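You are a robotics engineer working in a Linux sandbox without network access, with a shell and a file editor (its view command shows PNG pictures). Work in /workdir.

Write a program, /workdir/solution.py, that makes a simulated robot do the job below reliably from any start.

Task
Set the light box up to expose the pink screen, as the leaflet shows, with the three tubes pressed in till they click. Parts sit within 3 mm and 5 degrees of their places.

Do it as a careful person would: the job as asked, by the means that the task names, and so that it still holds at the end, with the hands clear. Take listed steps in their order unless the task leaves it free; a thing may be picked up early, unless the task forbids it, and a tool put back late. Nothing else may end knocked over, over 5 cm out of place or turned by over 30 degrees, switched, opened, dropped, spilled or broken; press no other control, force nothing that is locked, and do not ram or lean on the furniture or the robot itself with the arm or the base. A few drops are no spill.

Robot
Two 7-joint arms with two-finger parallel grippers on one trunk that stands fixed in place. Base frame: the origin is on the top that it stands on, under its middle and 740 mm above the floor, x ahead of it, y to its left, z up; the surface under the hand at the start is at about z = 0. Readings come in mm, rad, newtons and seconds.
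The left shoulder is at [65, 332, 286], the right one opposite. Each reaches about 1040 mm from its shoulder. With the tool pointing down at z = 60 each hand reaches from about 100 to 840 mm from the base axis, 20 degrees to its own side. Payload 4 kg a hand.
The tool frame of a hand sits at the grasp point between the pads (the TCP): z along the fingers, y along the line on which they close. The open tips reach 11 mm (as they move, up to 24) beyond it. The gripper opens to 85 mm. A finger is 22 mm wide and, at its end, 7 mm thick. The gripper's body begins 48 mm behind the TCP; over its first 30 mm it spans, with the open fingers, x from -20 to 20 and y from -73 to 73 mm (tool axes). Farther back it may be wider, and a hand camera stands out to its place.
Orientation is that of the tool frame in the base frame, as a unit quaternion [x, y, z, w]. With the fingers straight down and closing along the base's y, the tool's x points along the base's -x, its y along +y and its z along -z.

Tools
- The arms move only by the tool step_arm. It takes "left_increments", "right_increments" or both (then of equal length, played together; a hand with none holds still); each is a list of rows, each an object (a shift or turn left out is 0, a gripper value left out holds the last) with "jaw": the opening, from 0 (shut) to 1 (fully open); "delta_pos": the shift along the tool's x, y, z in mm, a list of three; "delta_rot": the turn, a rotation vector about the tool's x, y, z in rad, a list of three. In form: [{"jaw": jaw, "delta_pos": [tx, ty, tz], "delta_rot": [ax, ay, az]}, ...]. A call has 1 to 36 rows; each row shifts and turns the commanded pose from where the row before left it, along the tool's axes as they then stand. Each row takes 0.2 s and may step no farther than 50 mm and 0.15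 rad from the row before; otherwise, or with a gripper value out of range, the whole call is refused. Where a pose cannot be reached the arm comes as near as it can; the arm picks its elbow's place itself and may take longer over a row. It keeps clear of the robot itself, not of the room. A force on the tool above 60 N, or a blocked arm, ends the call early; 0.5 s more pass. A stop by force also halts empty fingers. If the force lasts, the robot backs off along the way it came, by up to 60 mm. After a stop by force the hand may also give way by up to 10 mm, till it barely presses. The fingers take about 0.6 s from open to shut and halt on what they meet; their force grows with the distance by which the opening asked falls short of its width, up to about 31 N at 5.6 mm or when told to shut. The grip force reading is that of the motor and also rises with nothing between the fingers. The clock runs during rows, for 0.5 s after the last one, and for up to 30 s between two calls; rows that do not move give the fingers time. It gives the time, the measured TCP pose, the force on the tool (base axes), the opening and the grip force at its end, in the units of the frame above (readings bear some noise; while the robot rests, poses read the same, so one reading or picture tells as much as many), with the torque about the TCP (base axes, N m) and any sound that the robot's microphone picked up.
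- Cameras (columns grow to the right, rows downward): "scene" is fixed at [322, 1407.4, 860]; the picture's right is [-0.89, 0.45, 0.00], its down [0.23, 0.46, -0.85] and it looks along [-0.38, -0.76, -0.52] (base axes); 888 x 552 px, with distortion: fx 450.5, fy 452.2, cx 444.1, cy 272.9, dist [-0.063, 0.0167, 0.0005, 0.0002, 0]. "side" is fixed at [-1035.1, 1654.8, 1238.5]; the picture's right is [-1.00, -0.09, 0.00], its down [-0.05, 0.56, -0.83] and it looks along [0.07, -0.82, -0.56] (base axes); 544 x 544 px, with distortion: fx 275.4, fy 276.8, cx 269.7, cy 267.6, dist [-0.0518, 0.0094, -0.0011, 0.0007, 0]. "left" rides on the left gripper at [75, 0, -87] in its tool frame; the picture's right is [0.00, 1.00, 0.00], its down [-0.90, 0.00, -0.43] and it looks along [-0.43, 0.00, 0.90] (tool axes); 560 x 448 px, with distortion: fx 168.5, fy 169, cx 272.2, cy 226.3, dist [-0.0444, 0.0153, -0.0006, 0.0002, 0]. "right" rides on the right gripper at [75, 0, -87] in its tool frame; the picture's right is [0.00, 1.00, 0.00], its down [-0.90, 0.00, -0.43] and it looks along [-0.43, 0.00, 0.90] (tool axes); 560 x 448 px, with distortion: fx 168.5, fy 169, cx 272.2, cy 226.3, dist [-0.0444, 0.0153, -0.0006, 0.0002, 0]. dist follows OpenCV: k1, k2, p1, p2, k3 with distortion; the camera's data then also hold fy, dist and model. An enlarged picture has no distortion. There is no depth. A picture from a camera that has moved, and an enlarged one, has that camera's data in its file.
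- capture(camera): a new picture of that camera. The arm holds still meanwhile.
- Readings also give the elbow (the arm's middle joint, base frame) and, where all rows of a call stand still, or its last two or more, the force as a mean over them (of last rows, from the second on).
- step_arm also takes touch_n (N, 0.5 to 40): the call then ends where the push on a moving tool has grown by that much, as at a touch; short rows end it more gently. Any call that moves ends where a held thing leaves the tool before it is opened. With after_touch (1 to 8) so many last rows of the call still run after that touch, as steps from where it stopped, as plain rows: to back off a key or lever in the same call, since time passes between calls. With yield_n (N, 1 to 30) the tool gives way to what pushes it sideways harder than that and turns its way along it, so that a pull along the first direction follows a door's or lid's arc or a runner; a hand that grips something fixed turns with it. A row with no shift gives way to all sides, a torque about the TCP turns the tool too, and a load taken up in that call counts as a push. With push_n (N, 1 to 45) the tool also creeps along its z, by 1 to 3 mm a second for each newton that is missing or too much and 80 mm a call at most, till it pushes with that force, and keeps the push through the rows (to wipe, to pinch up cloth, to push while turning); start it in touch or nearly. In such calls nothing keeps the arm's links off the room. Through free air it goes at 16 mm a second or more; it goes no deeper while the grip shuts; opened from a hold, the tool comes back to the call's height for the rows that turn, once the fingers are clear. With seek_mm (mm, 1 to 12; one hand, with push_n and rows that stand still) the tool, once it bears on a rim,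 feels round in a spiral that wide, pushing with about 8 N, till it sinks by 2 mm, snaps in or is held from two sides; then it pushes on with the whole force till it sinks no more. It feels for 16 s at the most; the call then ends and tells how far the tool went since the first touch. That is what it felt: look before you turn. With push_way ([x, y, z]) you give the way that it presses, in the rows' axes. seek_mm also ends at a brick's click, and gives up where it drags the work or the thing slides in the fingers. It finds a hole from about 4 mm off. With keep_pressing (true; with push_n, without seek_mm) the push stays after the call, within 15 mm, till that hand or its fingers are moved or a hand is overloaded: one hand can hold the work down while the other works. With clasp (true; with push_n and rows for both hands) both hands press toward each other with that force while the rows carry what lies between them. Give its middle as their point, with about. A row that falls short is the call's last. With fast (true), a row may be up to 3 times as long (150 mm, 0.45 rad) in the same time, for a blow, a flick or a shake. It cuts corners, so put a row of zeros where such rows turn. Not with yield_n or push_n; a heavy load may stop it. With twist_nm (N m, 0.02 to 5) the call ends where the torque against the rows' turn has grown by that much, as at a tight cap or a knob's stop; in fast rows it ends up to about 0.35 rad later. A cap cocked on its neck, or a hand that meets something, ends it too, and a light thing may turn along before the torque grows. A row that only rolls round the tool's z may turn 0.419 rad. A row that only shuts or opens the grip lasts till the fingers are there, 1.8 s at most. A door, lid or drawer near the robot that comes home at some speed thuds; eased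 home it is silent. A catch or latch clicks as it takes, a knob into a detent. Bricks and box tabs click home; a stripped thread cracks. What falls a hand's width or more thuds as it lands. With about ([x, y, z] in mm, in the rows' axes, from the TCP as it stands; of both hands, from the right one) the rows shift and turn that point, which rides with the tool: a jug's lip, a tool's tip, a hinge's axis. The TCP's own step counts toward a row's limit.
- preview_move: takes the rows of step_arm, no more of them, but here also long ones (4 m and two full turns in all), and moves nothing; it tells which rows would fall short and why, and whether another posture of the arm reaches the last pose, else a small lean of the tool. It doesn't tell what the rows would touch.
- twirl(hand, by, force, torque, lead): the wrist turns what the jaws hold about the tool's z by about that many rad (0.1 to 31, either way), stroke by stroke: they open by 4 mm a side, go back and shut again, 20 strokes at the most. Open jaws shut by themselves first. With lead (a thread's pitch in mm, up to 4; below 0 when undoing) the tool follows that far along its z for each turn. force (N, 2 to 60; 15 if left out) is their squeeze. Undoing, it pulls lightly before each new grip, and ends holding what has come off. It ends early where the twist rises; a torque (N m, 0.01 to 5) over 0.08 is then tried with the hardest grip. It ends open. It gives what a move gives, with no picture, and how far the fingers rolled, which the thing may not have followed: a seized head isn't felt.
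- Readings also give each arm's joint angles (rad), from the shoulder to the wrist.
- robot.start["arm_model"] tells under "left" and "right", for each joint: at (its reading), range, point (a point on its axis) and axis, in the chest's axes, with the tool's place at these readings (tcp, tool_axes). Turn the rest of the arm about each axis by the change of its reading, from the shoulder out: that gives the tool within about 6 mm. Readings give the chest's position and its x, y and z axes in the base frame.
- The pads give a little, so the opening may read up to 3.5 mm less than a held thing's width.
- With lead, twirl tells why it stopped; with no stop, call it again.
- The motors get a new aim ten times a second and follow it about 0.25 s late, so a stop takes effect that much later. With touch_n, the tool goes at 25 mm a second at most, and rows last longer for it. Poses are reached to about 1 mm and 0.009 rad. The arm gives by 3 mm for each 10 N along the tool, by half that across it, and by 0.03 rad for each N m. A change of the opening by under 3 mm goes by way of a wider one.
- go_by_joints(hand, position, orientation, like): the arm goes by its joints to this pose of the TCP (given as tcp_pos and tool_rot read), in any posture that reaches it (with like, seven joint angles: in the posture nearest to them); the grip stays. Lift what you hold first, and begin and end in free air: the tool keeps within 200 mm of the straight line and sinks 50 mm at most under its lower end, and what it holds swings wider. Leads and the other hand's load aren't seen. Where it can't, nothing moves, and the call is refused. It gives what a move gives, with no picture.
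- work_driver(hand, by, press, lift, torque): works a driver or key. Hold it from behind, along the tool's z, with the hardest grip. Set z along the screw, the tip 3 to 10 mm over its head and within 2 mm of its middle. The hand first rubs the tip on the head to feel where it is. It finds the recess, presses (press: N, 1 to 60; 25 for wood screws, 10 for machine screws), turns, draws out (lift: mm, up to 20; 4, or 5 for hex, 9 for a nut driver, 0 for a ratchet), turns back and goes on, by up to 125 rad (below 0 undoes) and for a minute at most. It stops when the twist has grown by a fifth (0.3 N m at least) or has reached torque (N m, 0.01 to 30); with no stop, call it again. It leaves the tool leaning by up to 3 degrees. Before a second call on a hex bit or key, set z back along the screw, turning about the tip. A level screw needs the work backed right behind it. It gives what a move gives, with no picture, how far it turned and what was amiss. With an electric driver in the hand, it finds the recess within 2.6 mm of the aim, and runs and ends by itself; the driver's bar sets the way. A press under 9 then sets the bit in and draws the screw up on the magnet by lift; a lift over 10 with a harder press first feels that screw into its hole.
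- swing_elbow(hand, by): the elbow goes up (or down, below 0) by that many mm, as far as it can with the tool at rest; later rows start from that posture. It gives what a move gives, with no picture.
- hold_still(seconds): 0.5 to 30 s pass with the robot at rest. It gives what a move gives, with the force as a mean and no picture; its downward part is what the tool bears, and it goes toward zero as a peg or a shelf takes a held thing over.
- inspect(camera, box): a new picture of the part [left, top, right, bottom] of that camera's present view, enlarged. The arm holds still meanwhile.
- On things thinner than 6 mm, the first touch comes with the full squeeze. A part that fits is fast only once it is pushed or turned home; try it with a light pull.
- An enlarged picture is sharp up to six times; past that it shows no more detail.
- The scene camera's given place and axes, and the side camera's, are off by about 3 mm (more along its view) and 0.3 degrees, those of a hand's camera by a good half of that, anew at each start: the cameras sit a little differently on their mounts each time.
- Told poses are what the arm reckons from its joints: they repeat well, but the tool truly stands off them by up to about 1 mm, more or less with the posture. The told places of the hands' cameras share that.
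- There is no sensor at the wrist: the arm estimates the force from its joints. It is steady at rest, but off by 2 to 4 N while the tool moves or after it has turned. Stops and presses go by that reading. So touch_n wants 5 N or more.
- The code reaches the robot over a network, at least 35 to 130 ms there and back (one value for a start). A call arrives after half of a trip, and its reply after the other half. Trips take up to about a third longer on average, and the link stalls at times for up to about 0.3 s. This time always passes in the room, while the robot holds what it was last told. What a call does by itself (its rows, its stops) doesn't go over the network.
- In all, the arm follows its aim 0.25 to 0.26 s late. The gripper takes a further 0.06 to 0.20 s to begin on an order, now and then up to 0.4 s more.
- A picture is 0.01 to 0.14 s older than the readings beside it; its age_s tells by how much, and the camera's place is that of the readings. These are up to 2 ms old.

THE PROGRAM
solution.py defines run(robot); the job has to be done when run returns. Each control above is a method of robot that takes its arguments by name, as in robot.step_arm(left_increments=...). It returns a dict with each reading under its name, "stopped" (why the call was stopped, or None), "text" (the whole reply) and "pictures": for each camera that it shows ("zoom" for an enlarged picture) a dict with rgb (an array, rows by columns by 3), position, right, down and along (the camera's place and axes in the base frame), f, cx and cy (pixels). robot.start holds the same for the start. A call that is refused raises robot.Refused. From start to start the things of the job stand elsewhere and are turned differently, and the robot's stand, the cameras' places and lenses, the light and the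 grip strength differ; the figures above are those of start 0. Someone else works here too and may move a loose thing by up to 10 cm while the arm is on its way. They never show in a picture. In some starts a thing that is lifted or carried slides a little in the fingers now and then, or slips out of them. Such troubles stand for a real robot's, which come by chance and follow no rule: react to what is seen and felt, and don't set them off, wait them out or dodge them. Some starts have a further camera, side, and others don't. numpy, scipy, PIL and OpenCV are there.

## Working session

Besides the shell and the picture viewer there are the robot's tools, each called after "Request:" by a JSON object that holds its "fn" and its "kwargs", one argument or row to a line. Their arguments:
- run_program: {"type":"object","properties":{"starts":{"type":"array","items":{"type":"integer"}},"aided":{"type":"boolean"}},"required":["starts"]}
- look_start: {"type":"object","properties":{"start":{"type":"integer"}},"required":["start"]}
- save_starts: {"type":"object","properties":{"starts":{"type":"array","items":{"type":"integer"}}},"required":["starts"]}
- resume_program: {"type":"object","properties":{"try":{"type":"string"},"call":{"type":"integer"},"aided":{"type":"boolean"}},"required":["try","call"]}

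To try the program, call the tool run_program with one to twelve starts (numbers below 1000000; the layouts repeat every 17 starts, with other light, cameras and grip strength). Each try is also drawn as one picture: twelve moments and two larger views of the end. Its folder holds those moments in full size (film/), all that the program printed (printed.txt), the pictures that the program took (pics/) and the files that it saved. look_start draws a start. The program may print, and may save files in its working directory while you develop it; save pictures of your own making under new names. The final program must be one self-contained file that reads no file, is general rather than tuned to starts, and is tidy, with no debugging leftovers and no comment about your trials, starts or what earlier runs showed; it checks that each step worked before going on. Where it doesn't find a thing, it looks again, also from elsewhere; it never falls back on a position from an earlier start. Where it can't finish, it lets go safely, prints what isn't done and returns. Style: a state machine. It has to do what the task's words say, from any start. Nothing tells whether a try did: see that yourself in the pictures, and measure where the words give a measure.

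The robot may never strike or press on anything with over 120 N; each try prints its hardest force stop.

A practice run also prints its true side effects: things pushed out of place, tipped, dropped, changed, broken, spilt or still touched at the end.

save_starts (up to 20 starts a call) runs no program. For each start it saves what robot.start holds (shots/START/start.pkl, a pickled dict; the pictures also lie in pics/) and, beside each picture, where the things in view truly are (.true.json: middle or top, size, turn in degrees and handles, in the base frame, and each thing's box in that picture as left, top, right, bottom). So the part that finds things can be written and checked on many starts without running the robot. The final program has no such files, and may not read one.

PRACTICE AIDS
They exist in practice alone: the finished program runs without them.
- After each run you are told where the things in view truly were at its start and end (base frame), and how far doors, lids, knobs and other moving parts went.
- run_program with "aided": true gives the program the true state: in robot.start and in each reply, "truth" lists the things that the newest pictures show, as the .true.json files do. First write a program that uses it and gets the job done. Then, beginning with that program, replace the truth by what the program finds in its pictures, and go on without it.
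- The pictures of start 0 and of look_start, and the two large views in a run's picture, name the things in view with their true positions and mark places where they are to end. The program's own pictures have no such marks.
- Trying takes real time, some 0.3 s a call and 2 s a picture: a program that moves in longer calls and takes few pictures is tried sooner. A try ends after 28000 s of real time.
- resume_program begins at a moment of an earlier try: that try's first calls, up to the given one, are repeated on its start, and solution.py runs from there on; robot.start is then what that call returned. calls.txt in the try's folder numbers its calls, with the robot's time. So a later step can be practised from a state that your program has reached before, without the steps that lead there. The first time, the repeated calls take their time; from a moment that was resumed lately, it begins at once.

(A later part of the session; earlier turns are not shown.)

```bash
cd /workdir; sed -n 1,144p src/p2_shapes.py; sed -n 176,229p src/p2_shapes.py; sed -n 252,315p src/p2_shapes.py; sed -n 340,360p src/p2_shapes.py
```

```text
# ---------------------------------------------------------------- shapes

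def grid(*ranges, step):
    """Points that fill a block given by its (low, high) ranges."""
    axes = [np.linspace(low, high, int(np.ceil((high - low) / step)) + 1) for low, high in ranges]
    return np.stack(np.meshgrid(*axes), -1).reshape(-1, 3)


def mirrored(points):
    """The points with their mirror images in x and y."""
    return np.concatenate([np.asarray(points, float) * (a, b, 1) for a in (1, -1) for b in (1, -1)])


class Shape:
    """A thing's solids, the edges that show in pictures and its spots of known colour."""

    def __init__(self, name, top=0.0, turns=(0,)):
        self.name = name
        self.top = top                        # height of the face by which it is found
        self.turns = np.radians(turns)        # the yaws that are tried in a search
        self.blocks, self.panes, self.rods, self.spots = [], [], [], []
        self.edges = np.empty((0, 3, 3))      # point, tangent, way to the darker side if known

    def block(self, x, y, z, clear=False):
        (self.panes if clear else self.blocks).append(np.sort(np.array([x, y, z], float)))

    def frame(self, outer, inner, z):
        for side in (1, -1):
            self.block((side * inner[0], side * outer[0]), (-outer[1], outer[1]), z)
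            self.block((-outer[0], outer[0]), (side * inner[1], side * outer[1]), z)

    def rod(self, centre, axis, radius, length):
        self.rods.append((np.array(centre, float), axis, radius, length / 2))

    def line(self, start, end, darker=(0, 0, 0), step=7.0):
        start, end = np.array(start, float), np.array(end, float)
        count = max(4, int(np.linalg.norm(end - start) / step))
        rows = [(start + share * (end - start), unit(end - start), darker)
                for share in (np.arange(count) + 0.5) / count]
        self.edges = np.concatenate([self.edges, rows])

    def rectangle(self, half, z, dark_inside=0, step=7.0):
        x, y = half
        for side in (1, -1):
            self.line((2 - x, side * y, z), (x - 2, side * y, z), -side * dark_inside * Y, step)
            self.line((side * x, 2 - y, z), (side * x, y - 2, z), -side * dark_inside * X, step)

    def circle(self, centre, axis, radius, count, dark_inside=0):
        angles = (np.arange(count)[:, None] + 0.5) * 2 * np.pi / count
        out = np.cos(angles) * Y + np.sin(angles) * np.cross(axis, Y)
        rows = np.stack([centre + radius * out, np.cross(axis, out), -dark_inside * out], 1)
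        self.edges = np.concatenate([self.edges, rows])

    def spot(self, colour, points, wanted=True):
        self.spots.append((colour, np.array(points, float), wanted))

    @property
    def colours(self):
        return sorted({colour for colour, _, _ in self.spots})

    @cached_property
    def bounds(self):
        ends = [np.stack([centre - size, centre + size], 1) for centre, axis, radius, half in self.rods
                for size in [axis * half + (1 - axis) * radius]]
        ends = np.array(ends + self.blocks + self.panes or [np.zeros((3, 2))])
        return np.stack([ends[:, :, 0].min(0), ends[:, :, 1].max(0)], 1)

    @cached_property
    def skin(self):
        """Points all over the thing, for tests of clearance."""
        points = [grid(*block, step=12) for block in self.blocks + self.panes]
        for centre, axis, radius, half in self.rods:
            round_it = [apply(turn(axis, k * np.pi / 6), radius * Y) for k in range(12)] + [np.zeros(3)]
            points += [centre + along * axis + round_it
                       for along in np.linspace(-half, half, int(half / 3) + 2)]
        return np.concatenate(points)

    @cached_property
    def filling(self):
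        """Points that densely fill the thing, as far up as a fallen part may lie."""
        points = grid(*self.bounds.clip(max=[[np.inf], [np.inf], [100]]), step=2.5)
        return points[self.distance(points) < 0.3]

    @cached_property
    def middle(self):
        return self.filling.mean(0)

    @cached_property
    def supports(self):
        """Few points, spread evenly over the thing, on which it may come to lie."""
        chosen, gaps = [self.skin[0]], np.inf
        while len(chosen) < 160 and np.max(gaps) > 7:
            gaps = np.minimum(gaps, np.linalg.norm(self.skin - chosen[-1], axis=1))
            chosen.append(self.skin[gaps.argmax()])
        return np.array(chosen)

    def distance(self, points, opaque_only=False):
        """How far points in the thing's frame lie outside it at least; below 0 inside."""
        def outside(block, p):
            gaps = np.maximum(block[:, 0] - p, p - block[:, 1])
            return np.maximum(np.maximum(gaps[:, 0], gaps[:, 1]), gaps[:, 2])

        result = outside(self.bounds, points)
        near = result < (0 if opaque_only else 60)
        if near.any():
            p = points[near]
            gaps = [outside(block, p) for block in self.blocks + ([] if opaque_only else self.panes)]
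            for centre, axis, radius, half in self.rods:
                along = (p - centre) @ axis
                across = np.sqrt(np.abs(((p - centre) ** 2).sum(1) - along ** 2))
                gaps.append(np.maximum(np.abs(along) - half, across - radius))
            result[near] = np.min(gaps, 0)
        return result

    def edges_from(self, eye):
        """The edges together with the outlines of the round solids as seen from eye."""
        rows = [self.edges]
        for centre, axis, radius, half in self.rods:
            toward = (eye - centre) * (1 - axis)
            share = radius / max(np.linalg.norm(toward), radius)
            toward = unit(toward)
            for side in (1, -1):
                out = share * toward + side * np.sqrt(1 - share ** 2) * np.cross(axis, toward)
                rows.append([(centre + radius * out + along * axis, axis, np.zeros(3))
                             for along in np.linspace(2 - half, half - 2, int(half / 2.5) + 1)])
        return np.concatenate(rows)


BOARD_TOP, RIM, PIN_TOP, PIN_X, PIN_Y = 9.0, 52.0, 65.0, 108.0, 40.0
CLIP_ROWS, CLIP_HEIGHT = (0.0, 44.0, -44.0), 30.0
PANE_TOP, MESH_TOP, PAD_TOP, PEG_X, PEG_TOP = 5.0, 1.0, 28.0, 38.0, 68.0
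HALF_TURN = np.arange(0, 180, 4)


def pins(name="pins"):
    shape = Shape(name, RIM, HALF_TURN)
    for side in (1, -1):
        shape.rod((side * PIN_X, PIN_Y, (RIM + PIN_TOP - 1) / 2), Z, 3.9, PIN_TOP - 1 - RIM)
        shape.circle((side * PIN_X, PIN_Y, PIN_TOP - 1), Z, 3.7, 12)
    return shape


def film_glass():
    shape = Shape("film glass", 16, HALF_TURN)
    shape.frame((120, 85), (96, 73), (0, 16))
    shape.block((-96, 96), (-73, 73), (0, PANE_TOP), clear=True)
    shape.rectangle((120, 84.8), 16)
    shape.rectangle((95.9, 73), 16)
    shape.rectangle((120, 85), 0, step=14)
    for side in (1, -1):
        shape.circle((side * PIN_X, PIN_Y, 16), Z, 4.5, 12, dark_inside=1)
    bars = mirrored([(108, y, 16) for y in (10, 25, 60, 75)] + [(x, 79, 16) for x in (15, 45, 75)])
    shape.spot("grey", bars)
    shape.spot("dark", [(side * PIN_X, PIN_Y, 16) for side in (1, -1)])
    shape.spot("dark", [(side * PIN_X, -PIN_Y, 16) for side in (1, -1)], wanted=False)
    return shape


def pink_screen():
    shape = Shape("screen", 24, HALF_TURN)
    shape.frame((94.5, 71.5), (74.5, 51.5), (0, 24))
    shape.block((-74.5, 74.5), (-51.5, 51.5), (0, MESH_TOP))
    shape.rectangle((94.5, 71.5), 24)
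    shape.rectangle((74.8, 51.8), 24)
    shape.rectangle((94.5, 71.5), 1, step=14)
    shape.rectangle((74.5, 51.5), MESH_TOP + 0.7, step=14)
    shape.spot("pink", mirrored([(x, y, MESH_TOP) for x in (10, 30, 50) for y in (10, 28)]))
    shape.spot("wood", mirrored([(85, y, 24) for y in (15, 45)] + [(x, 62, 24) for x in (20, 60)]))
    return shape


def pressure_pad():
    shape = Shape("pad", PAD_TOP, HALF_TURN)
    shape.block((-72.6, 72.6), (-49.6, 49.6), (2, 20))
    shape.block((-70, 70), (-47, 47), (0, PAD_TOP))
    shape.rectangle((70, 47), PAD_TOP, step=5)
    shape.rectangle((72.6, 49.6), 2, dark_inside=1, step=10)
    for side in (1, -1):
        shape.rod((side * PEG_X, 0, (PAD_TOP + PEG_TOP - 1) / 2), Z, 7.7, PEG_TOP - 1 - PAD_TOP)
        shape.circle((side * PEG_X, 0, PEG_TOP - 1), Z, 7.8, 16)
    shape.spot("wood", mirrored([(x, y, PAD_TOP) for x in (10, 35, 60) for y in (20, 38)]))
    shape.spot("dim", mirrored([(73, y, 12) for y in (10, 25, 40)] + [(x, 50, 12) for x in (15, 35, 55)]))
    return shape


def upturned_pad():
    """The pad as it shows when it has toppled, with its black foam face up."""
    shape, pad = Shape("upturned pad"), pressure_pad()
    shape.blocks, shape.rods = pad.blocks, pad.rods
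    shape.rectangle((72.4, 49.4), 1, dark_inside=1, step=5)
    shape.rectangle((72.6, 49.6), 20, step=10)
    shape.spot("dark", mirrored([(x, y, z) for x in (10, 35, 60) for y, z in ((12, 0), (38, 0), (50, 8))]))
    shape.spot("dark", mirrored([(92, 15, 0), (92, 40, 0), (20, 70, 0), (55, 70, 0)]), wanted=False)
    return shape


        shape.spot("grey", mirrored([(x, y, z) for x in (3, 7, 11)]))
    shape.spot("grey", mirrored([(20, y, 18) for y in (3, 8, 13)]), wanted=False)
    shape.spot("grey", mirrored([(x, 30, 8) for x in (3, 7, 11)]), wanted=False)
    return shape


def board(half, cradles=()):
    shape = Shape("board", BOARD_TOP, np.arange(-110, -69, 2))
    shape.block((-half[0], half[0]), (-half[1], half[1]), (0, BOARD_TOP))
    shape.rectangle(half, BOARD_TOP, dark_inside=1, step=12)
    for x, y in cradles:
        shape.block((x - 3, x + 3), (y - 11.5, y + 11.5), (9, 12))
        for side in (1, -1):
            shape.block((x - 3, x + 3), (y + side * 8.5, y + side * 11.5), (9, 23))
    along_y, along_x = np.arange(10, half[1], 20), np.arange(10, half[0], 20)
    for inset, wanted in ((8, True), (-8, False)):
        shape.spot("brown", mirrored([(half[0] - inset, y, 9) for y in along_y]
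                                     + [(x, half[1] - inset, 9) for x in along_x]), wanted)
    return shape


def leaflet():
    shape = Shape("leaflet", 10, np.arange(-110, -69, 2))
    foot, rise = -96, np.array([0, 186, 265])
    for share in np.linspace(0, 1, 15)[:-1]:
        shape.block((-210, 210), (foot + share * rise[1], -foot), (0, share * rise[2] + 20))
    shape.line((-208, foot, 1), (208, foot, 1), -Y, step=12)
    for side in (1, -1):
        shape.line((side * 210, foot, 0), (side * 210, foot, 0) + 0.8 * rise, step=12)
    shape.spot("paper", [(x, foot, 0) + 0.04 * rise for x in range(-200, 201, 20)])
    shape.spot("paper", [(x, foot - 12, 0) for x in range(-200, 201, 20)], wanted=False)
    shape.spot("paper", [(x, foot, 0) + 0.04 * rise for x in (-235, -225, 225, 235)], wanted=False)
    return shape


def open_fingers():
    """The outline of the fully open gripper in the tool frame."""
    shape = Shape("fingers")
    outline = [((-10.97, 42.92, 3.27), (-10.98, 42.9, -22.24), Y),
               ((4.95, 42.44, 10.09), (-5.05, 42.52, 10.24), Y),
               ((17.01, 28.46, -50.61), (17.14, 21.21, -59.12), Y),
               ((11.87, 73.96, -43.56), (12.06, 70.71, -67.64), -Y),
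               ((-12.23, 62.24, -42.86), (-12.4, 59.09, -67.52), Y),
               ((16.81, 36.24, -59.86), (16.8, 28.54, -68.91), -Y),
               ((9.92, 6.61, -48.73), (9.73, 12.12, -48.33), -Z),
               ((8.52, 32.81, -68.47), (8.23, 35.18, -71.45), -Y)]
    for start, end, darker in outline:
        for flip in (np.array([1, 1, 1]), np.array([1, -1, 1])):
            shape.line(start * flip, end * flip, darker * flip, np.linalg.norm(np.subtract(end, start)) / 8.5)
    return shape


def robot_stand():
    """The arms' columns and, between them, the foot, plate and leaning pole of the mast."""
    shape = Shape("stand")
    shape.rod((0, 0, 45), Z, 46, 90)
    shape.block((-105, 68), (-30, 30), (80, 108))
    for low, high in ((100, 200), (200, 350), (350, 800)):
        shape.block((5 - high / 4, 45 - low / 4), (-22, 22), (low, high))
    for side in (1, -1):
        shape.rod((60, side * 330, 170), Z, 48, 340)
    return shape


def finger_reach(opening):
    """How far the fingertips stand beyond the TCP."""
    return 24.3 - 57.15 + np.sqrt(57.15 ** 2 - (opening / 2 - 5.5) ** 2)


def gripper_blocks(opening):
    """The fingers, their links and the palm as blocks in the tool frame."""
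    w, tip = opening / 2, finger_reach(opening)
    inner = max(w / 2, min(w, 7))
    finger = [((-11, 11), (w, w + 7), (tip - 38, tip)),
              ((-8, 8), (w + 7, w + 13), (tip - 40, tip - 6.5)),
              ((-15, 15), (w, w + 27), (tip - 48, tip - 39)),
              ((-19, 19), (inner, min(w + 42, 75)), (tip - 62, tip - 48)),
              ((-19, 19), (inner, 66 + w / 4.7), (-88, tip - 62))]
    other = [(x, (-y[1], -y[0]), z) for x, y, z in finger]
    return finger + other + [((-19, 19), (-42, 42), (-93, -46))]
```

```bash
cd /workdir; cat src/p3b_fallen.py; dev/build.sh final; awk 'length>120' solution.py | wc -l; python -m pyflakes solution.py 2>&1 | head; grep -n -i "open(\|pickle\|truth\|start [0-9]\|run [0-9]\|TODO\|debug" solution.py; python - <<'E'
import ast,re,collections
src=open('/workdir/solution.py').read(); t=ast.parse(src)
words=collections.Counter(re.findall(r'\w+',src))
names=[n.name for n in ast.walk(t) if isinstance(n,(ast.FunctionDef,ast.ClassDef))]+[x.id for n in t.body if isinstance(n,ast.Assign) for tg in n.targets for x in ast.walk(tg) if isinstance(x,ast.Name)]
print('unused:',[n for n in names if words[n]<2 and not n.startswith('__')])
E
```

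```text
# ---------------------------------------------------------------- searching for a part that lies askew

def cells_of(points):
    """The cells of the table under the points."""
    return tuple(((points[..., axis] - low) / CELL).astype(np.int32).clip(0, int((high - low) / CELL) - 1)
                 for axis, (low, high) in enumerate(TABLE_AREA))


def relief(things):
    """The height of these things over the table, by cells."""
    heights = np.zeros([int((high - low) / CELL) for low, high in TABLE_AREA], np.float32)
    for thing in things:
        points = apply(thing.pose, thing.shape.filling)
        np.maximum.at(heights, cells_of(points), points[:, 2])
    return cv2.morphologyEx(heights, cv2.MORPH_CLOSE, np.ones((3, 3)))


def placed(points, poses):
    """The points at each of many poses."""
    poses = poses.astype(np.float32)
    return points.astype(np.float32) @ poses[:, :3, :3].transpose(0, 2, 1) + poses[:, None, :3, 3]


def nudged(poses, shifts, turns):
    """Many poses, each shifted and turned on its spot."""
    poses = poses.copy()
    poses[:, :3, :3] = Rotation.from_rotvec(turns).as_matrix() @ poses[:, :3, :3]
    poses[:, :3, 3] += shifts
    return poses


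def settled(shape, poses, heights):
    """The poses of the shape's middle after it has sunk onto that relief and tipped to rest."""
    points = shape.supports - shape.middle
    size = np.linalg.norm(points, axis=1).max()
    for tip in np.r_[np.full(5, 0.2), 0.15 * 0.8 ** np.arange(11), 0]:
        world = placed(points, poses)
        gaps = world[..., 2] - heights[cells_of(world)]
        least = gaps.min(1, keepdims=True)
        bearing = np.exp(np.maximum((least - gaps) / np.float32(0.3 + 0.15 * tip * size), -30))
        levers = (bearing[:, None] @ world)[:, 0] / bearing.sum(1, keepdims=True) - poses[:, :3, 3]
        poses = nudged(poses, -least * Z, tip * unit(np.cross(levers, Z)))
    return poses


def feature_map(view, colours):
    """The view's features without distortion, and as a last layer where it shows anything."""
    slopes = (np.mgrid[:len(view.hidden), :len(view.hidden)].T - view.MASK_MIDDLE) / view.MASK_SCALE
    points = apply(view.pose, 100 * np.dstack([slopes, np.ones(slopes.shape[:2])]))
    shown = view.shows(points)[..., None]
    return np.dstack([features(view, points, colours) * shown, shown]).astype(np.float32)


def likeness(shape, poses, views, maps):
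    """How much the views' feature maps look like the shape with its middle at each of the poses."""
    def some(points, count):
        return points[np.linspace(0, len(points) - 1, min(count, len(points))).astype(int)]

    def cells(points, local):
        seen = placed(points - shape.middle, local)
        return View.MASK_MIDDLE + View.MASK_SCALE * seen[..., :2] / np.maximum(seen[..., 2:], 1)

    edges = some(shape.edges_from(1000 * Z), 80)
    sums, shown = np.zeros((2, 1 + len(shape.spots), len(poses)))
    for view, layers in zip(views, maps):
        local = inverse(view.pose) @ poses
        at = cells(edges[:, 0], local)
        u, v = np.moveaxis(unit(cells(edges[:, 0] + edges[:, 1], local) - at), -1, 0)
        values = sample(layers, at)
        sums[0] += ((u * u - v * v) * values[..., 0] - 2 * u * v * values[..., 1]).mean(1)
        shown[0] += values[..., -1].mean(1)
        for row, (colour, points, wanted) in enumerate(shape.spots, 1):
            values = sample(layers, cells(some(points, 12), local)).mean(1)
            share = values[:, 2 + shape.colours.index(colour)]
            sums[row] += share if wanted else values[:, -1] - share
            shown[row] += values[:, -1]
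    shares = sums / (shown + 0.5)
    return shares[0] + 0.5 * np.exp(np.log(0.05 + shares[1:].clip(0)).mean(0))


def fallen_poses(shape, views, place, others, count=10):
    """The best few poses of a part that may have fallen onto or against the other things near a place."""
    random = np.random.default_rng()
    around = grid(*[(middle - 100, middle + 100) for middle in place[:2]], (30, 30), step=40)
    views = sorted(views, key=lambda view: np.linalg.norm(view.eye - place) / (0.1 + view.shows(around).mean()))[:4]
    heights, sharp = relief(others), [feature_map(view, shape.colours) for view in views]
    start = shift(*place) @ turn(X, np.pi * (shape is UPTURNED_PAD))
    seeds, maps = [], [cv2.GaussianBlur(layers, (0, 0), 2.0) for layers in sharp]
    for batch, scatter in enumerate(np.geomspace(50, 220, 50)):
        tumble = 0.7 * (shape is UPTURNED_PAD or shape is PAD and batch % 2)
        poses = nudged(np.tile(start, (2000, 1, 1)), random.normal(0, scatter, (2000, 3)) * (1, 1, 0),
                       random.normal(0, tumble, (2000, 3)))
        poses = settled(shape, nudged(poses, 0, random.uniform(0, 2 * np.pi, (2000, 1)) * Z), heights)
        seeds += list(poses[likeness(shape, poses, views, maps).argsort()[-6:]])
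    poses = np.array(seeds)
    for blur, step in ((2.0, 5), (2.0, 4), (1.5, 3), (1.5, 2.5), (1.0, 2), (1.0, 1.5), (0.7, 1), (0.7, 0.7)):
        maps = [cv2.GaussianBlur(layers, (0, 0), blur) for layers in sharp]
        changes = random.normal(0, step, (len(poses), 40, 6)) * (np.arange(40) > 0)[:, None]
        tried = nudged(poses.repeat(40, 0), changes.reshape(-1, 6)[:, :3],
                       changes.reshape(-1, 6)[:, 3:] / shape.bounds[0, 1])
        scores = likeness(shape, tried, views, maps).reshape(-1, 40)
        poses = tried.reshape(-1, 40, 4, 4)[np.arange(len(poses)), scores.argmax(1)]
    best = []
    for pose in poses[np.argsort(-scores.max(1))]:
        if all(gap_between(pose, other)[0] > 6 for other in best) and len(best) < count:
            best.append(pose)
    return [pose @ shift(*-shape.middle) for pose in [*best, *settled(shape, np.array(best[:3]), heights)]]
1920 solution.py
0
python3.13: No module named pyflakes
unused: []
```

```bash
cd /workdir; md5sum solution.py
```

```text
43e0a6bdb53bc64949b0cde6e4da820b  solution.py
```

Request:
{"fn": "run_program", "kwargs": {
  "starts": [1003,1004,1005,1006,1007,1008,1009,1010,1011,1012,1013,1014]
}}

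```text
start 1003: the program ran to its end; ended at 517 s after 370 calls; force stops 0; side effects: none; picture: runs/035_start1003/film.png
truly, at the start (base frame, mm): framed film glass middle [399.0, 382.0, 17.0], turned -86.0 degrees; coated screen middle [435.0, -228.0, 21.0], turned -87.0 degrees; pressure pad middle [286.0, -204.0, 43.0], turned 104.0 degrees; ring weight middle [61.0, -139.0, 14.0], turned 61.0 degrees; ring weight middle [214.0, -54.0, 14.0], turned -136.0 degrees; lamp tube middle [167.0, 48.0, 8.0], turned -167.0 degrees; lamp tube middle [135.0, 196.0, 8.0], turned 49.0 degrees; lamp tube middle [219.0, 374.0, 17.0], turned 148.0 degrees; tube board middle [334.0, 377.0, 12.0], turned -86.0 degrees; light box leaflet middle [644.0, 140.0, 133.0], turned -89.0 degrees; light box middle [361.0, 65.0, 33.0], turned -90.0 degrees; pad board middle [360.0, -232.0, 5.0], turned -87.0 degrees; yellow towel middle [618.0, -311.0, 26.0], its own corners [[628.0, -323.0, 3.0], [631.0, -422.0, 28.0], [616.0, -395.0, 52.0], [680.0, -198.0, 10.0]], 21% lying open
truly, at the end (base frame, mm): framed film glass middle [361.0, 66.0, 60.0], turned -90.0 degrees; coated screen middle [361.0, 66.0, 69.0], turned 90.0 degrees; pressure pad middle [361.0, 67.0, 92.0], turned 90.0 degrees; ring weight middle [361.0, 28.0, 100.0], turned 157.0 degrees; ring weight middle [361.0, 104.0, 100.0], turned -46.0 degrees; lamp tube middle [361.0, 65.0, 30.0], turned -90.0 degrees; lamp tube middle [405.0, 65.0, 30.0], turned 90.0 degrees; lamp tube middle [317.0, 65.0, 30.0], turned -90.0 degrees; white tray middle [98.0, -630.0, 18.0], turned -90.0 degrees; folded blue t-shirt middle [130.0, 795.0, 31.0], turned -89.0 degrees; folded blue t-shirt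 middle [140.0, 799.0, 10.0], turned -91.0 degrees; folded green shorts middle [367.0, -620.0, 24.0], turned -89.0 degrees; folded green shorts middle [359.0, -623.0, 8.0], turned -91.0 degrees; blue t-shirt middle [380.0, 682.0, 36.0], its own corners (two of the hem, then the upper outer ends) [[301.0, 682.0, 2.0], [373.0, 693.0, 2.0], [428.0, 590.0, 1.0], [326.0, 765.0, 1.0]], the middle of its top edge [463.0, 669.0, 5.0], 19% lying open
the tube is in place
the tube is in place
the tube is in place
the film glass is in place
the screen is in place
the pad is in place
the ring is in place
the ring is in place
the light box is set up

start 1004: the program ran to its end; ended at 696 s after 437 calls; force stops 0; side effects: none; picture: runs/035_start1004/film.png
truly, at the start (base frame, mm): framed film glass middle [437.0, 342.0, 17.0], turned 97.0 degrees; coated screen middle [429.0, -204.0, 21.0], turned -87.0 degrees; pressure pad middle [142.0, -185.0, 40.0], turned -147.0 degrees; ring weight middle [193.0, -316.0, 20.0], turned -14.0 degrees; ring weight middle [313.0, -343.0, 21.0], turned -37.0 degrees; lamp tube middle [217.0, 265.0, 17.0], turned -24.0 degrees; lamp tube middle [148.0, 137.0, 8.0], turned 114.0 degrees; lamp tube middle [157.0, 400.0, 13.0], turned 1.0 degrees; light box middle [361.0, 65.0, 33.0], turned -90.0 degrees; light box leaflet middle [652.0, 47.0, 133.0], turned -90.0 degrees; tube board middle [354.0, 368.0, 12.0], turned -88.0 degrees; pad board middle [354.0, -208.0, 5.0], turned -87.0 degrees; yellow towel middle [618.0, -311.0, 26.0], its own corners [[628.0, -323.0, 3.0], [631.0, -421.0, 28.0], [616.0, -394.0, 52.0], [680.0, -198.0, 10.0]], 21% lying open
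truly, at the end (base frame, mm): framed film glass middle [361.0, 66.0, 60.0], turned -90.0 degrees; coated screen middle [361.0, 66.0, 69.0], turned 90.0 degrees; pressure pad middle [362.0, 66.0, 92.0], turned -90.0 degrees; ring weight middle [361.0, 27.0, 100.0], turned 172.0 degrees; ring weight middle [361.0, 104.0, 100.0], turned 81.0 degrees; lamp tube middle [405.0, 65.0, 30.0], turned 90.0 degrees; lamp tube middle [317.0, 65.0, 30.0], turned -90.0 degrees; white tray middle [98.0, -630.0, 18.0], turned -90.0 degrees; folded blue t-shirt middle [130.0, 795.0, 31.0], turned -89.0 degrees; folded blue t-shirt middle [140.0, 799.0, 10.0], turned -91.0 degrees; folded green shorts middle [367.0, -620.0, 24.0], turned -89.0 degrees; folded green shorts middle [359.0, -623.0, 8.0], turned -91.0 degrees; blue t-shirt middle [380.0, 682.0, 36.0], its own corners (two of the hem, then the upper outer ends) [[301.0, 683.0, 2.0], [373.0, 693.0, 2.0], [427.0, 590.0, 1.0], [325.0, 765.0, 1.0]], the middle of its top edge [463.0, 669.0, 5.0], 19% lying open
the tube is in place
the tube is in place
carry: stopped in row 7 (left hand): the held thing left the tool; the commanded pose is now the measured one
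the tube is in place
the film glass is in place
the screen is in place
the pad is in place
the ring is in place
the ring is in place
the light box is set up

start 1005: the program ran to its end; ended at 489 s after 374 calls; force stops 0; side effects: none; picture: runs/035_start1005/film.png
truly, at the start (base frame, mm): framed film glass middle [433.0, 153.0, 17.0], turned -91.0 degrees; coated screen middle [437.0, -420.0, 21.0], turned -90.0 degrees; pressure pad middle [154.0, -166.0, 34.0], turned 70.0 degrees; ring weight middle [248.0, -359.0, 23.0], turned 96.0 degrees; ring weight middle [199.0, -446.0, 21.0], turned -25.0 degrees; lamp tube middle [135.0, 157.0, 8.0], turned 142.0 degrees; lamp tube middle [179.0, -13.0, 8.0], turned -36.0 degrees; lamp tube middle [317.0, 155.0, 23.0], turned -91.0 degrees; light box leaflet middle [652.0, -129.0, 133.0], turned -90.0 degrees; pad board middle [362.0, -420.0, 5.0], turned -90.0 degrees; light box middle [361.0, -135.0, 33.0], turned -90.0 degrees; yellow towel middle [618.0, -511.0, 26.0], its own corners [[628.0, -523.0, 3.0], [631.0, -622.0, 28.0], [616.0, -595.0, 52.0], [680.0, -398.0, 10.0]], 21% lying open; tube board middle [368.0, 154.0, 12.0], turned -91.0 degrees
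truly, at the end (base frame, mm): framed film glass middle [360.0, -134.0, 60.0], turned -90.0 degrees; coated screen middle [360.0, -134.0, 69.0], turned -90.0 degrees; pressure pad middle [360.0, -135.0, 92.0], turned 90.0 degrees; ring weight middle [360.0, -97.0, 100.0], turned -179.0 degrees; ring weight middle [360.0, -173.0, 100.0], turned 66.0 degrees; lamp tube middle [361.0, -135.0, 30.0], turned -90.0 degrees; lamp tube middle [405.0, -135.0, 30.0], turned -90.0 degrees; folded blue t-shirt middle [130.0, 595.0, 31.0], turned -89.0 degrees; folded blue t-shirt middle [140.0, 599.0, 10.0], turned -91.0 degrees; blue t-shirt middle [380.0, 482.0, 36.0], its own corners (two of the hem, then the upper outer ends) [[301.0, 482.0, 2.0], [373.0, 493.0, 2.0], [428.0, 390.0, 1.0], [326.0, 565.0, 1.0]], the middle of its top edge [463.0, 469.0, 5.0], 19% lying open; white tray middle [98.0, -830.0, 18.0], turned -90.0 degrees
the tube is in place
the tube is in place
the tube is in place
the film glass is in place
the screen is in place
the pad is in place
the ring is in place
the ring is in place
the light box is set up

start 1006: the program ran to its end; ended at 755 s after 485 calls; force stops 0; side effects: none; picture: runs/035_start1006/film.png
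truly, at the start (base frame, mm): framed film glass middle [431.0, 380.0, 17.0], turned -90.0 degrees; coated screen middle [436.0, -225.0, 21.0], turned -90.0 degrees; pressure pad middle [271.0, -181.0, 43.0], turned -90.0 degrees; ring weight middle [154.0, -105.0, 14.0], turned -64.0 degrees; ring weight middle [74.0, -119.0, 14.0], turned -26.0 degrees; lamp tube middle [197.0, 290.0, 15.0], turned -163.0 degrees; lamp tube middle [155.0, 69.0, 8.0], turned 140.0 degrees; lamp tube middle [147.0, 375.0, 8.0], turned -81.0 degrees; light box leaflet middle [641.0, 65.0, 133.0], turned -90.0 degrees; light box middle [361.0, 65.0, 33.0], turned -90.0 degrees; pad board middle [361.0, -225.0, 5.0], turned -90.0 degrees; tube board middle [366.0, 381.0, 12.0], turned -90.0 degrees; yellow towel middle [618.0, -311.0, 26.0], its own corners [[628.0, -323.0, 3.0], [631.0, -421.0, 28.0], [616.0, -394.0, 52.0], [680.0, -198.0, 10.0]], 21% lying open; blue t-shirt middle [380.0, 682.0, 36.0], its own corners (two of the hem, then the upper outer ends) [[301.0, 683.0, 2.0], [373.0, 693.0, 2.0], [427.0, 590.0, 1.0], [325.0, 765.0, 1.0]], the middle of its top edge [463.0, 669.0, 5.0], 19% lying open
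truly, at the end (base frame, mm): framed film glass middle [361.0, 66.0, 60.0], turned -90.0 degrees; coated screen middle [361.0, 67.0, 69.0], turned -90.0 degrees; pressure pad middle [361.0, 67.0, 92.0], turned 90.0 degrees; ring weight middle [361.0, 28.0, 100.0], turned -38.0 degrees; ring weight middle [362.0, 105.0, 100.0], turned -112.0 degrees; lamp tube middle [405.0, 65.0, 31.0], turned 90.0 degrees; lamp tube middle [361.0, 65.0, 30.0], turned 90.0 degrees; lamp tube middle [317.0, 65.0, 30.0], turned 90.0 degrees; white tray middle [98.0, -630.0, 18.0], turned -90.0 degrees; folded blue t-shirt middle [130.0, 795.0, 31.0], turned -89.0 degrees; folded blue t-shirt middle [140.0, 799.0, 10.0], turned -91.0 degrees; folded green shorts middle [367.0, -620.0, 24.0], turned -89.0 degrees; folded green shorts middle [359.0, -623.0, 8.0], turned -91.0 degrees; blue t-shirt middle [380.0, 682.0, 36.0], its own corners (two of the hem, then the upper outer ends) [[301.0, 683.0, 2.0], [373.0, 693.0, 2.0], [427.0, 590.0, 1.0], [325.0, 765.0, 1.0]], the middle of its top edge [463.0, 669.0, 5.0], 19% lying open
the tube is in place
check: the tube does not sit right
the tube is in place
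the tube is in place
the film glass is in place
carry: stopped in row 7 (right hand): the held thing left the tool; the commanded pose is now the measured one
the screen is in place
the pad is in place
the ring is in place
the ring is in place
the light box is set up

start 1007: the program ran to its end; ended at 672 s after 440 calls; force stops 0; side effects: none; picture: runs/035_start1007/film.png
truly, at the start (base frame, mm): framed film glass middle [444.0, 368.0, 17.0], turned -90.0 degrees; coated screen middle [461.0, -264.0, 21.0], turned -3.0 degrees; pressure pad middle [177.0, -119.0, 40.0], turned 174.0 degrees; ring weight middle [74.0, -249.0, 14.0], turned 89.0 degrees; ring weight middle [294.0, -274.0, 23.0], turned 75.0 degrees; lamp tube middle [245.0, 370.0, 23.0], turned -90.0 degrees; lamp tube middle [171.0, 371.0, 8.0], turned -76.0 degrees; lamp tube middle [234.0, 110.0, 8.0], turned 104.0 degrees; light box leaflet middle [648.0, 70.0, 133.0], turned -90.0 degrees; light box middle [361.0, 65.0, 33.0], turned -90.0 degrees; pad board middle [371.0, -205.0, 5.0], turned -92.0 degrees; tube board middle [379.0, 369.0, 12.0], turned -90.0 degrees; yellow towel middle [618.0, -311.0, 26.0], its own corners [[628.0, -323.0, 3.0], [631.0, -421.0, 28.0], [616.0, -394.0, 52.0], [680.0, -198.0, 10.0]], 21% lying open
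truly, at the end (base frame, mm): framed film glass middle [361.0, 66.0, 60.0], turned -90.0 degrees; coated screen middle [362.0, 65.0, 69.0], turned 90.0 degrees; pressure pad middle [360.0, 66.0, 92.0], turned 90.0 degrees; ring weight middle [361.0, 28.0, 100.0], turned -30.0 degrees; ring weight middle [361.0, 105.0, 100.0], turned 165.0 degrees; lamp tube middle [361.0, 65.0, 30.0], turned -90.0 degrees; lamp tube middle [317.0, 65.0, 30.0], turned -90.0 degrees; lamp tube middle [405.0, 65.0, 30.0], turned 90.0 degrees; white tray middle [98.0, -630.0, 18.0], turned -90.0 degrees; folded blue t-shirt middle [130.0, 795.0, 31.0], turned -89.0 degrees; folded blue t-shirt middle [140.0, 799.0, 10.0], turned -91.0 degrees; folded green shorts middle [367.0, -620.0, 24.0], turned -89.0 degrees; folded green shorts middle [359.0, -623.0, 8.0], turned -91.0 degrees; blue t-shirt middle [380.0, 682.0, 36.0], its own corners (two of the hem, then the upper outer ends) [[301.0, 683.0, 2.0], [373.0, 693.0, 2.0], [427.0, 590.0, 1.0], [325.0, 765.0, 1.0]], the middle of its top edge [463.0, 669.0, 5.0], 19% lying open
the tube is in place
the tube is in place
carry: stopped in row 7 (right hand): the held thing left the tool; the commanded pose is now the measured one
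the tube is in place
the film glass is in place
the screen is in place
the pad is in place
the ring is in place
the ring is in place
the light box is set up

start 1008: the program ran to its end; ended at 534 s after 380 calls; force stops 0; side effects: none; picture: runs/035_start1008/film.png
truly, at the start (base frame, mm): framed film glass middle [434.0, 303.0, 17.0], turned -88.0 degrees; coated screen middle [453.0, -331.0, 21.0], turned -90.0 degrees; pressure pad middle [231.0, -296.0, 43.0], turned -151.0 degrees; ring weight middle [219.0, -92.0, 14.0], turned 45.0 degrees; ring weight middle [263.0, -421.0, 23.0], turned -123.0 degrees; lamp tube middle [190.0, 264.0, 8.0], turned -90.0 degrees; lamp tube middle [277.0, 297.0, 23.0], turned -88.0 degrees; lamp tube middle [145.0, 82.0, 8.0], turned 156.0 degrees; pad board middle [378.0, -330.0, 5.0], turned -90.0 degrees; yellow towel middle [618.0, -411.0, 26.0], its own corners [[628.0, -423.0, 3.0], [631.0, -521.0, 28.0], [616.0, -494.0, 52.0], [680.0, -298.0, 10.0]], 21% lying open; light box middle [361.0, -35.0, 33.0], turned -90.0 degrees; tube board middle [369.0, 300.0, 12.0], turned -88.0 degrees; light box leaflet middle [648.0, -30.0, 133.0], turned -90.0 degrees
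truly, at the end (base frame, mm): framed film glass middle [361.0, -35.0, 60.0], turned -90.0 degrees; coated screen middle [361.0, -35.0, 69.0], turned 90.0 degrees; pressure pad middle [361.0, -34.0, 92.0], turned -90.0 degrees; ring weight middle [361.0, 4.0, 100.0], turned 135.0 degrees; ring weight middle [360.0, -72.0, 100.0], turned -33.0 degrees; lamp tube middle [317.0, -35.0, 30.0], turned -90.0 degrees; lamp tube middle [405.0, -35.0, 30.0], turned 90.0 degrees; lamp tube middle [361.0, -35.0, 30.0], turned -90.0 degrees; folded blue t-shirt middle [130.0, 695.0, 31.0], turned -89.0 degrees; folded blue t-shirt middle [140.0, 699.0, 10.0], turned -91.0 degrees; white tray middle [98.0, -730.0, 18.0], turned -90.0 degrees; blue t-shirt middle [380.0, 582.0, 36.0], its own corners (two of the hem, then the upper outer ends) [[301.0, 583.0, 2.0], [373.0, 593.0, 2.0], [427.0, 490.0, 1.0], [325.0, 665.0, 1.0]], the middle of its top edge [463.0, 569.0, 5.0], 19% lying open
the tube is in place
the tube is in place
the tube is in place
the film glass is in place
the screen is in place
the pad is in place
the ring is in place
the ring is in place
the light box is set up

start 1009: the program ran to its end; ended at 781 s after 475 calls; force stops 0; side effects: none; picture: runs/035_start1009/film.png
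truly, at the start (base frame, mm): framed film glass middle [432.0, 519.0, 17.0], turned 3.0 degrees; coated screen middle [387.0, -95.0, 21.0], turned 142.0 degrees; pressure pad middle [146.0, -75.0, 40.0], turned 117.0 degrees; ring weight middle [214.0, -235.0, 23.0], turned -142.0 degrees; ring weight middle [284.0, -254.0, 21.0], turned -117.0 degrees; lamp tube middle [189.0, 192.0, 8.0], turned 85.0 degrees; lamp tube middle [142.0, 535.0, 14.0], turned -44.0 degrees; lamp tube middle [485.0, 216.0, 8.0], turned -80.0 degrees; tube board middle [323.0, 488.0, 12.0], turned -96.0 degrees; light box middle [361.0, 165.0, 33.0], turned -90.0 degrees; blue t-shirt middle [380.0, 782.0, 36.0], its own corners (two of the hem, then the upper outer ends) [[301.0, 782.0, 2.0], [373.0, 793.0, 2.0], [428.0, 690.0, 1.0], [326.0, 865.0, 1.0]], the middle of its top edge [463.0, 769.0, 5.0], 19% lying open; light box leaflet middle [635.0, 184.0, 133.0], turned -91.0 degrees; pad board middle [343.0, -125.0, 5.0], turned -93.0 degrees
truly, at the end (base frame, mm): framed film glass middle [334.0, 137.0, 60.0], turned -81.0 degrees; coated screen middle [334.0, 136.0, 69.0], turned 98.0 degrees; pressure pad middle [334.0, 136.0, 92.0], turned 98.0 degrees; ring weight middle [329.0, 174.0, 100.0], turned -44.0 degrees; ring weight middle [340.0, 99.0, 100.0], turned 16.0 degrees; lamp tube middle [334.0, 136.0, 30.0], turned 99.0 degrees; lamp tube middle [378.0, 143.0, 30.0], turned 99.0 degrees; lamp tube middle [291.0, 129.0, 30.0], turned 99.0 degrees; white tray middle [98.0, -530.0, 18.0], turned -90.0 degrees; tube board middle [322.0, 488.0, 12.0], turned -97.0 degrees; folded green shorts middle [367.0, -520.0, 24.0], turned -89.0 degrees; folded green shorts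 middle [359.0, -523.0, 8.0], turned -91.0 degrees
the tube is in place
grip: stopped in row 5 (left hand): the held thing left the tool; the commanded pose is now the measured one
the tube is in place
the tube is in place
carry: stopped in row 18 (left hand): the held thing left the tool; the commanded pose is now the measured one
the film glass is in place
the screen is in place
the pad is in place
the ring is in place
the ring is in place
the light box is set up

start 1010: the program ran to its end; ended at 584 s after 404 calls; force stops 0; side effects: none; picture: runs/035_start1010/film.png
truly, at the start (base frame, mm): framed film glass middle [496.0, 316.0, 17.0], turned 14.0 degrees; coated screen middle [412.0, -388.0, 21.0], turned -106.0 degrees; pressure pad middle [220.0, -305.0, 43.0], turned 9.0 degrees; ring weight middle [233.0, -154.0, 14.0], turned 28.0 degrees; ring weight middle [237.0, -455.0, 23.0], turned -140.0 degrees; lamp tube middle [176.0, 97.0, 8.0], turned -100.0 degrees; lamp tube middle [175.0, 238.0, 14.0], turned -147.0 degrees; lamp tube middle [412.0, 95.0, 8.0], turned 0.0 degrees; yellow towel middle [618.0, -411.0, 26.0], its own corners [[628.0, -423.0, 3.0], [631.0, -522.0, 28.0], [616.0, -495.0, 52.0], [680.0, -298.0, 10.0]], 21% lying open; pad board middle [340.0, -367.0, 5.0], turned -106.0 degrees; light box leaflet middle [648.0, -30.0, 133.0], turned -90.0 degrees; light box middle [361.0, -35.0, 33.0], turned -90.0 degrees; tube board middle [362.0, 255.0, 12.0], turned -90.0 degrees
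truly, at the end (base frame, mm): framed film glass middle [361.0, -34.0, 60.0], turned -90.0 degrees; coated screen middle [361.0, -34.0, 69.0], turned 90.0 degrees; pressure pad middle [361.0, -35.0, 92.0], turned 89.0 degrees; ring weight middle [361.0, 3.0, 100.0], turned 112.0 degrees; ring weight middle [361.0, -73.0, 100.0], turned -51.0 degrees; lamp tube middle [361.0, -35.0, 30.0], turned -90.0 degrees; folded blue t-shirt middle [130.0, 695.0, 31.0], turned -89.0 degrees; folded blue t-shirt middle [140.0, 699.0, 10.0], turned -91.0 degrees; white tray middle [98.0, -730.0, 18.0], turned -90.0 degrees; blue t-shirt middle [380.0, 582.0, 36.0], its own corners (two of the hem, then the upper outer ends) [[301.0, 582.0, 2.0], [373.0, 593.0, 2.0], [428.0, 490.0, 1.0], [326.0, 665.0, 1.0]], the middle of its top edge [463.0, 569.0, 5.0], 19% lying open
the tube is in place
the tube is in place
the tube is in place
the film glass is in place
the screen is in place
the pad is in place
the ring is in place
the ring is in place
the light box is set up

start 1011: the program ran to its end; ended at 674 s after 437 calls; force stops 0; side effects: none; picture: runs/035_start1011/film.png
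truly, at the start (base frame, mm): framed film glass middle [441.0, 358.0, 17.0], turned -91.0 degrees; coated screen middle [423.0, -180.0, 21.0], turned 14.0 degrees; pressure pad middle [173.0, -106.0, 41.0], turned 122.0 degrees; ring weight middle [241.0, -256.0, 23.0], turned -124.0 degrees; ring weight middle [467.0, -323.0, 23.0], turned 147.0 degrees; lamp tube middle [221.0, 125.0, 8.0], turned 89.0 degrees; lamp tube middle [166.0, 257.0, 8.0], turned 104.0 degrees; lamp tube middle [263.0, 289.0, 17.0], turned 96.0 degrees; tube board middle [376.0, 359.0, 12.0], turned -91.0 degrees; pad board middle [361.0, -217.0, 5.0], turned -88.0 degrees; light box middle [361.0, 65.0, 33.0], turned -90.0 degrees; light box leaflet middle [648.0, 70.0, 133.0], turned -90.0 degrees; yellow towel middle [618.0, -311.0, 26.0], its own corners [[628.0, -323.0, 3.0], [631.0, -422.0, 28.0], [616.0, -395.0, 52.0], [680.0, -198.0, 10.0]], 21% lying open
truly, at the end (base frame, mm): framed film glass middle [362.0, 59.0, 60.0], turned -91.0 degrees; coated screen middle [362.0, 59.0, 69.0], turned 88.0 degrees; pressure pad middle [362.0, 59.0, 92.0], turned 88.0 degrees; ring weight middle [361.0, 21.0, 100.0], turned -36.0 degrees; ring weight middle [364.0, 97.0, 100.0], turned -128.0 degrees; lamp tube middle [318.0, 60.0, 30.0], turned 88.0 degrees; lamp tube middle [406.0, 57.0, 30.0], turned 89.0 degrees; lamp tube middle [362.0, 59.0, 30.0], turned 89.0 degrees; white tray middle [98.0, -630.0, 18.0], turned -90.0 degrees; folded blue t-shirt middle [130.0, 795.0, 31.0], turned -89.0 degrees; folded blue t-shirt middle [140.0, 799.0, 10.0], turned -91.0 degrees; folded green shorts middle [367.0, -620.0, 24.0], turned -89.0 degrees; folded green shorts middle [359.0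, -623.0, 8.0], turned -91.0 degrees; blue t-shirt middle [380.0, 682.0, 36.0], its own corners (two of the hem, then the upper outer ends) [[301.0, 682.0, 2.0], [373.0, 693.0, 2.0], [428.0, 590.0, 1.0], [326.0, 765.0, 1.0]], the middle of its top edge [463.0, 669.0, 5.0], 19% lying open
the tube is in place
the tube is in place
the tube is in place
carry: the left hand has run against something
the film glass is in place
the screen is in place
the pad is in place
the ring is in place
the ring is in place
the light box is set up

start 1012: the program ran to its end; ended at 546 s after 377 calls; force stops 0; side effects: none; picture: runs/035_start1012/film.png
truly, at the start (base frame, mm): framed film glass middle [460.0, 535.0, 17.0], turned -164.0 degrees; coated screen middle [443.0, -100.0, 21.0], turned -89.0 degrees; pressure pad middle [238.0, -67.0, 43.0], turned 11.0 degrees; ring weight middle [89.0, -84.0, 14.0], turned 174.0 degrees; ring weight middle [297.0, -216.0, 23.0], turned 60.0 degrees; lamp tube middle [249.0, 414.0, 17.0], turned -90.0 degrees; lamp tube middle [190.0, 203.0, 8.0], turned 163.0 degrees; lamp tube middle [142.0, 483.0, 8.0], turned 38.0 degrees; tube board middle [362.0, 455.0, 12.0], turned -90.0 degrees; pad board middle [368.0, -101.0, 5.0], turned -89.0 degrees; light box middle [361.0, 165.0, 33.0], turned -90.0 degrees; blue t-shirt middle [380.0, 782.0, 36.0], its own corners (two of the hem, then the upper outer ends) [[301.0, 782.0, 2.0], [373.0, 793.0, 2.0], [428.0, 690.0, 1.0], [326.0, 865.0, 1.0]], the middle of its top edge [463.0, 769.0, 5.0], 19% lying open; light box leaflet middle [648.0, 170.0, 133.0], turned -90.0 degrees; yellow towel middle [618.0, -211.0, 26.0], its own corners [[628.0, -223.0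, 3.0], [631.0, -322.0, 28.0], [616.0, -295.0, 52.0], [680.0, -98.0, 10.0]], 21% lying open
truly, at the end (base frame, mm): framed film glass middle [361.0, 165.0, 60.0], turned -90.0 degrees; coated screen middle [361.0, 166.0, 69.0], turned 89.0 degrees; pressure pad middle [360.0, 165.0, 92.0], turned -90.0 degrees; ring weight middle [360.0, 127.0, 100.0], turned 113.0 degrees; ring weight middle [361.0, 203.0, 100.0], turned -31.0 degrees; lamp tube middle [405.0, 165.0, 30.0], turned -90.0 degrees; lamp tube middle [317.0, 165.0, 30.0], turned -90.0 degrees; white tray middle [98.0, -530.0, 18.0], turned -90.0 degrees; folded green shorts middle [367.0, -520.0, 24.0], turned -89.0 degrees; folded green shorts middle [359.0, -523.0, 8.0], turned -91.0 degrees; tube board middle [362.0, 455.0, 12.0], turned -90.0 degrees
the tube is in place
the tube is in place
the tube is in place
the film glass is in place
the screen is in place
the pad is in place
the ring is in place
the ring is in place
the light box is set up

start 1013: the program ran to its end; ended at 738 s after 443 calls; force stops 0; side effects: none; picture: runs/035_start1013/film.png
truly, at the start (base frame, mm): framed film glass middle [499.0, 480.0, 17.0], turned -179.0 degrees; coated screen middle [442.0, -161.0, 21.0], turned -95.0 degrees; pressure pad middle [238.0, -86.0, 43.0], turned 19.0 degrees; ring weight middle [182.0, 72.0, 14.0], turned -72.0 degrees; ring weight middle [48.0, -188.0, 14.0], turned 57.0 degrees; lamp tube middle [376.0, 308.0, 8.0], turned 179.0 degrees; lamp tube middle [269.0, 455.0, 23.0], turned -90.0 degrees; lamp tube middle [181.0, 463.0, 13.0], turned -58.0 degrees; light box middle [361.0, 165.0, 33.0], turned -90.0 degrees; tube board middle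 [362.0, 455.0, 12.0], turned -90.0 degrees; pad board middle [367.0, -154.0, 5.0], turned -95.0 degrees; light box leaflet middle [648.0, 170.0, 133.0], turned -90.0 degrees; blue t-shirt middle [380.0, 782.0, 36.0], its own corners (two of the hem, then the upper outer ends) [[301.0, 782.0, 2.0], [373.0, 793.0, 2.0], [428.0, 690.0, 1.0], [326.0, 865.0, 1.0]], the middle of its top edge [463.0, 769.0, 5.0], 19% lying open; yellow towel middle [618.0, -211.0, 26.0], its own corners [[628.0, -223.0, 3.0], [631.0, -322.0, 28.0], [616.0, -295.0, 52.0], [680.0, -98.0, 10.0]], 21% lying open
truly, at the end (base frame, mm): framed film glass middle [361.0, 166.0, 60.0], turned -90.0 degrees; coated screen middle [360.0, 167.0, 69.0], turned 90.0 degrees; pressure pad middle [361.0, 166.0, 92.0], turned -90.0 degrees; ring weight middle [361.0, 128.0, 100.0], turned -158.0 degrees; ring weight middle [361.0, 203.0, 100.0], turned -32.0 degrees; lamp tube middle [317.0, 165.0, 30.0], turned -90.0 degrees; lamp tube middle [361.0, 165.0, 30.0], turned 90.0 degrees; lamp tube middle [405.0, 165.0, 30.0], turned 90.0 degrees; white tray middle [98.0, -530.0, 18.0], turned -90.0 degrees; folded green shorts middle [367.0, -520.0, 24.0], turned -89.0 degrees; folded green shorts middle [359.0, -523.0, 8.0], turned -91.0 degrees; tube board middle [362.0, 455.0, 12.0], turned -90.0 degrees
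the tube is in place
the tube is in place
the tube is in place
the film glass is in place
the screen is in place
the pad is in place
the ring is in place
the ring is in place
the light box is set up

start 1014: the program ran to its end; ended at 549 s after 400 calls; force stops 0; side effects: none; picture: runs/035_start1014/film.png
truly, at the start (base frame, mm): framed film glass middle [428.0, 312.0, 17.0], turned -89.0 degrees; coated screen middle [406.0, -340.0, 21.0], turned -80.0 degrees; pressure pad middle [177.0, -64.0, 34.0], turned -110.0 degrees; ring weight middle [141.0, -420.0, 14.0], turned 27.0 degrees; ring weight middle [254.0, -301.0, 23.0], turned -170.0 degrees; lamp tube middle [158.0, 315.0, 8.0], turned 89.0 degrees; lamp tube middle [180.0, 76.0, 8.0], turned -148.0 degrees; lamp tube middle [298.0, 252.0, 23.0], turned -93.0 degrees; light box middle [361.0, -35.0, 33.0], turned -90.0 degrees; light box leaflet middle [631.0, -13.0, 133.0], turned -89.0 degrees; tube board middle [349.0, 250.0, 12.0], turned -93.0 degrees; pad board middle [332.0, -353.0, 5.0], turned -80.0 degrees; yellow towel middle [618.0, -411.0, 26.0], its own corners [[628.0, -423.0, 3.0], [631.0, -521.0, 28.0], [616.0, -494.0, 52.0], [680.0, -298.0, 10.0]], 21% lying open
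truly, at the end (base frame, mm): framed film glass middle [361.0, -35.0, 60.0], turned -90.0 degrees; coated screen middle [361.0, -34.0, 69.0], turned 90.0 degrees; pressure pad middle [361.0, -34.0, 92.0], turned 90.0 degrees; ring weight middle [360.0, 5.0, 100.0], turned 27.0 degrees; ring weight middle [361.0, -72.0, 100.0], turned -169.0 degrees; lamp tube middle [361.0, -35.0, 30.0], turned -90.0 degrees; folded blue t-shirt middle [130.0, 695.0, 31.0], turned -89.0 degrees; folded blue t-shirt middle [140.0, 699.0, 10.0], turned -91.0 degrees; white tray middle [98.0, -730.0, 18.0], turned -90.0 degrees; blue t-shirt middle [380.0, 582.0, 36.0], its own corners (two of the hem, then the upper outer ends) [[301.0, 583.0, 2.0], [373.0, 593.0, 2.0], [427.0, 490.0, 1.0], [325.0, 665.0, 1.0]], the middle of its top edge [463.0, 569.0, 5.0], 19% lying open
the tube is in place
the tube is in place
the tube is in place
the film glass is in place
the screen is in place
the pad is in place
the ring is in place
the ring is in place
the light box is set up
```

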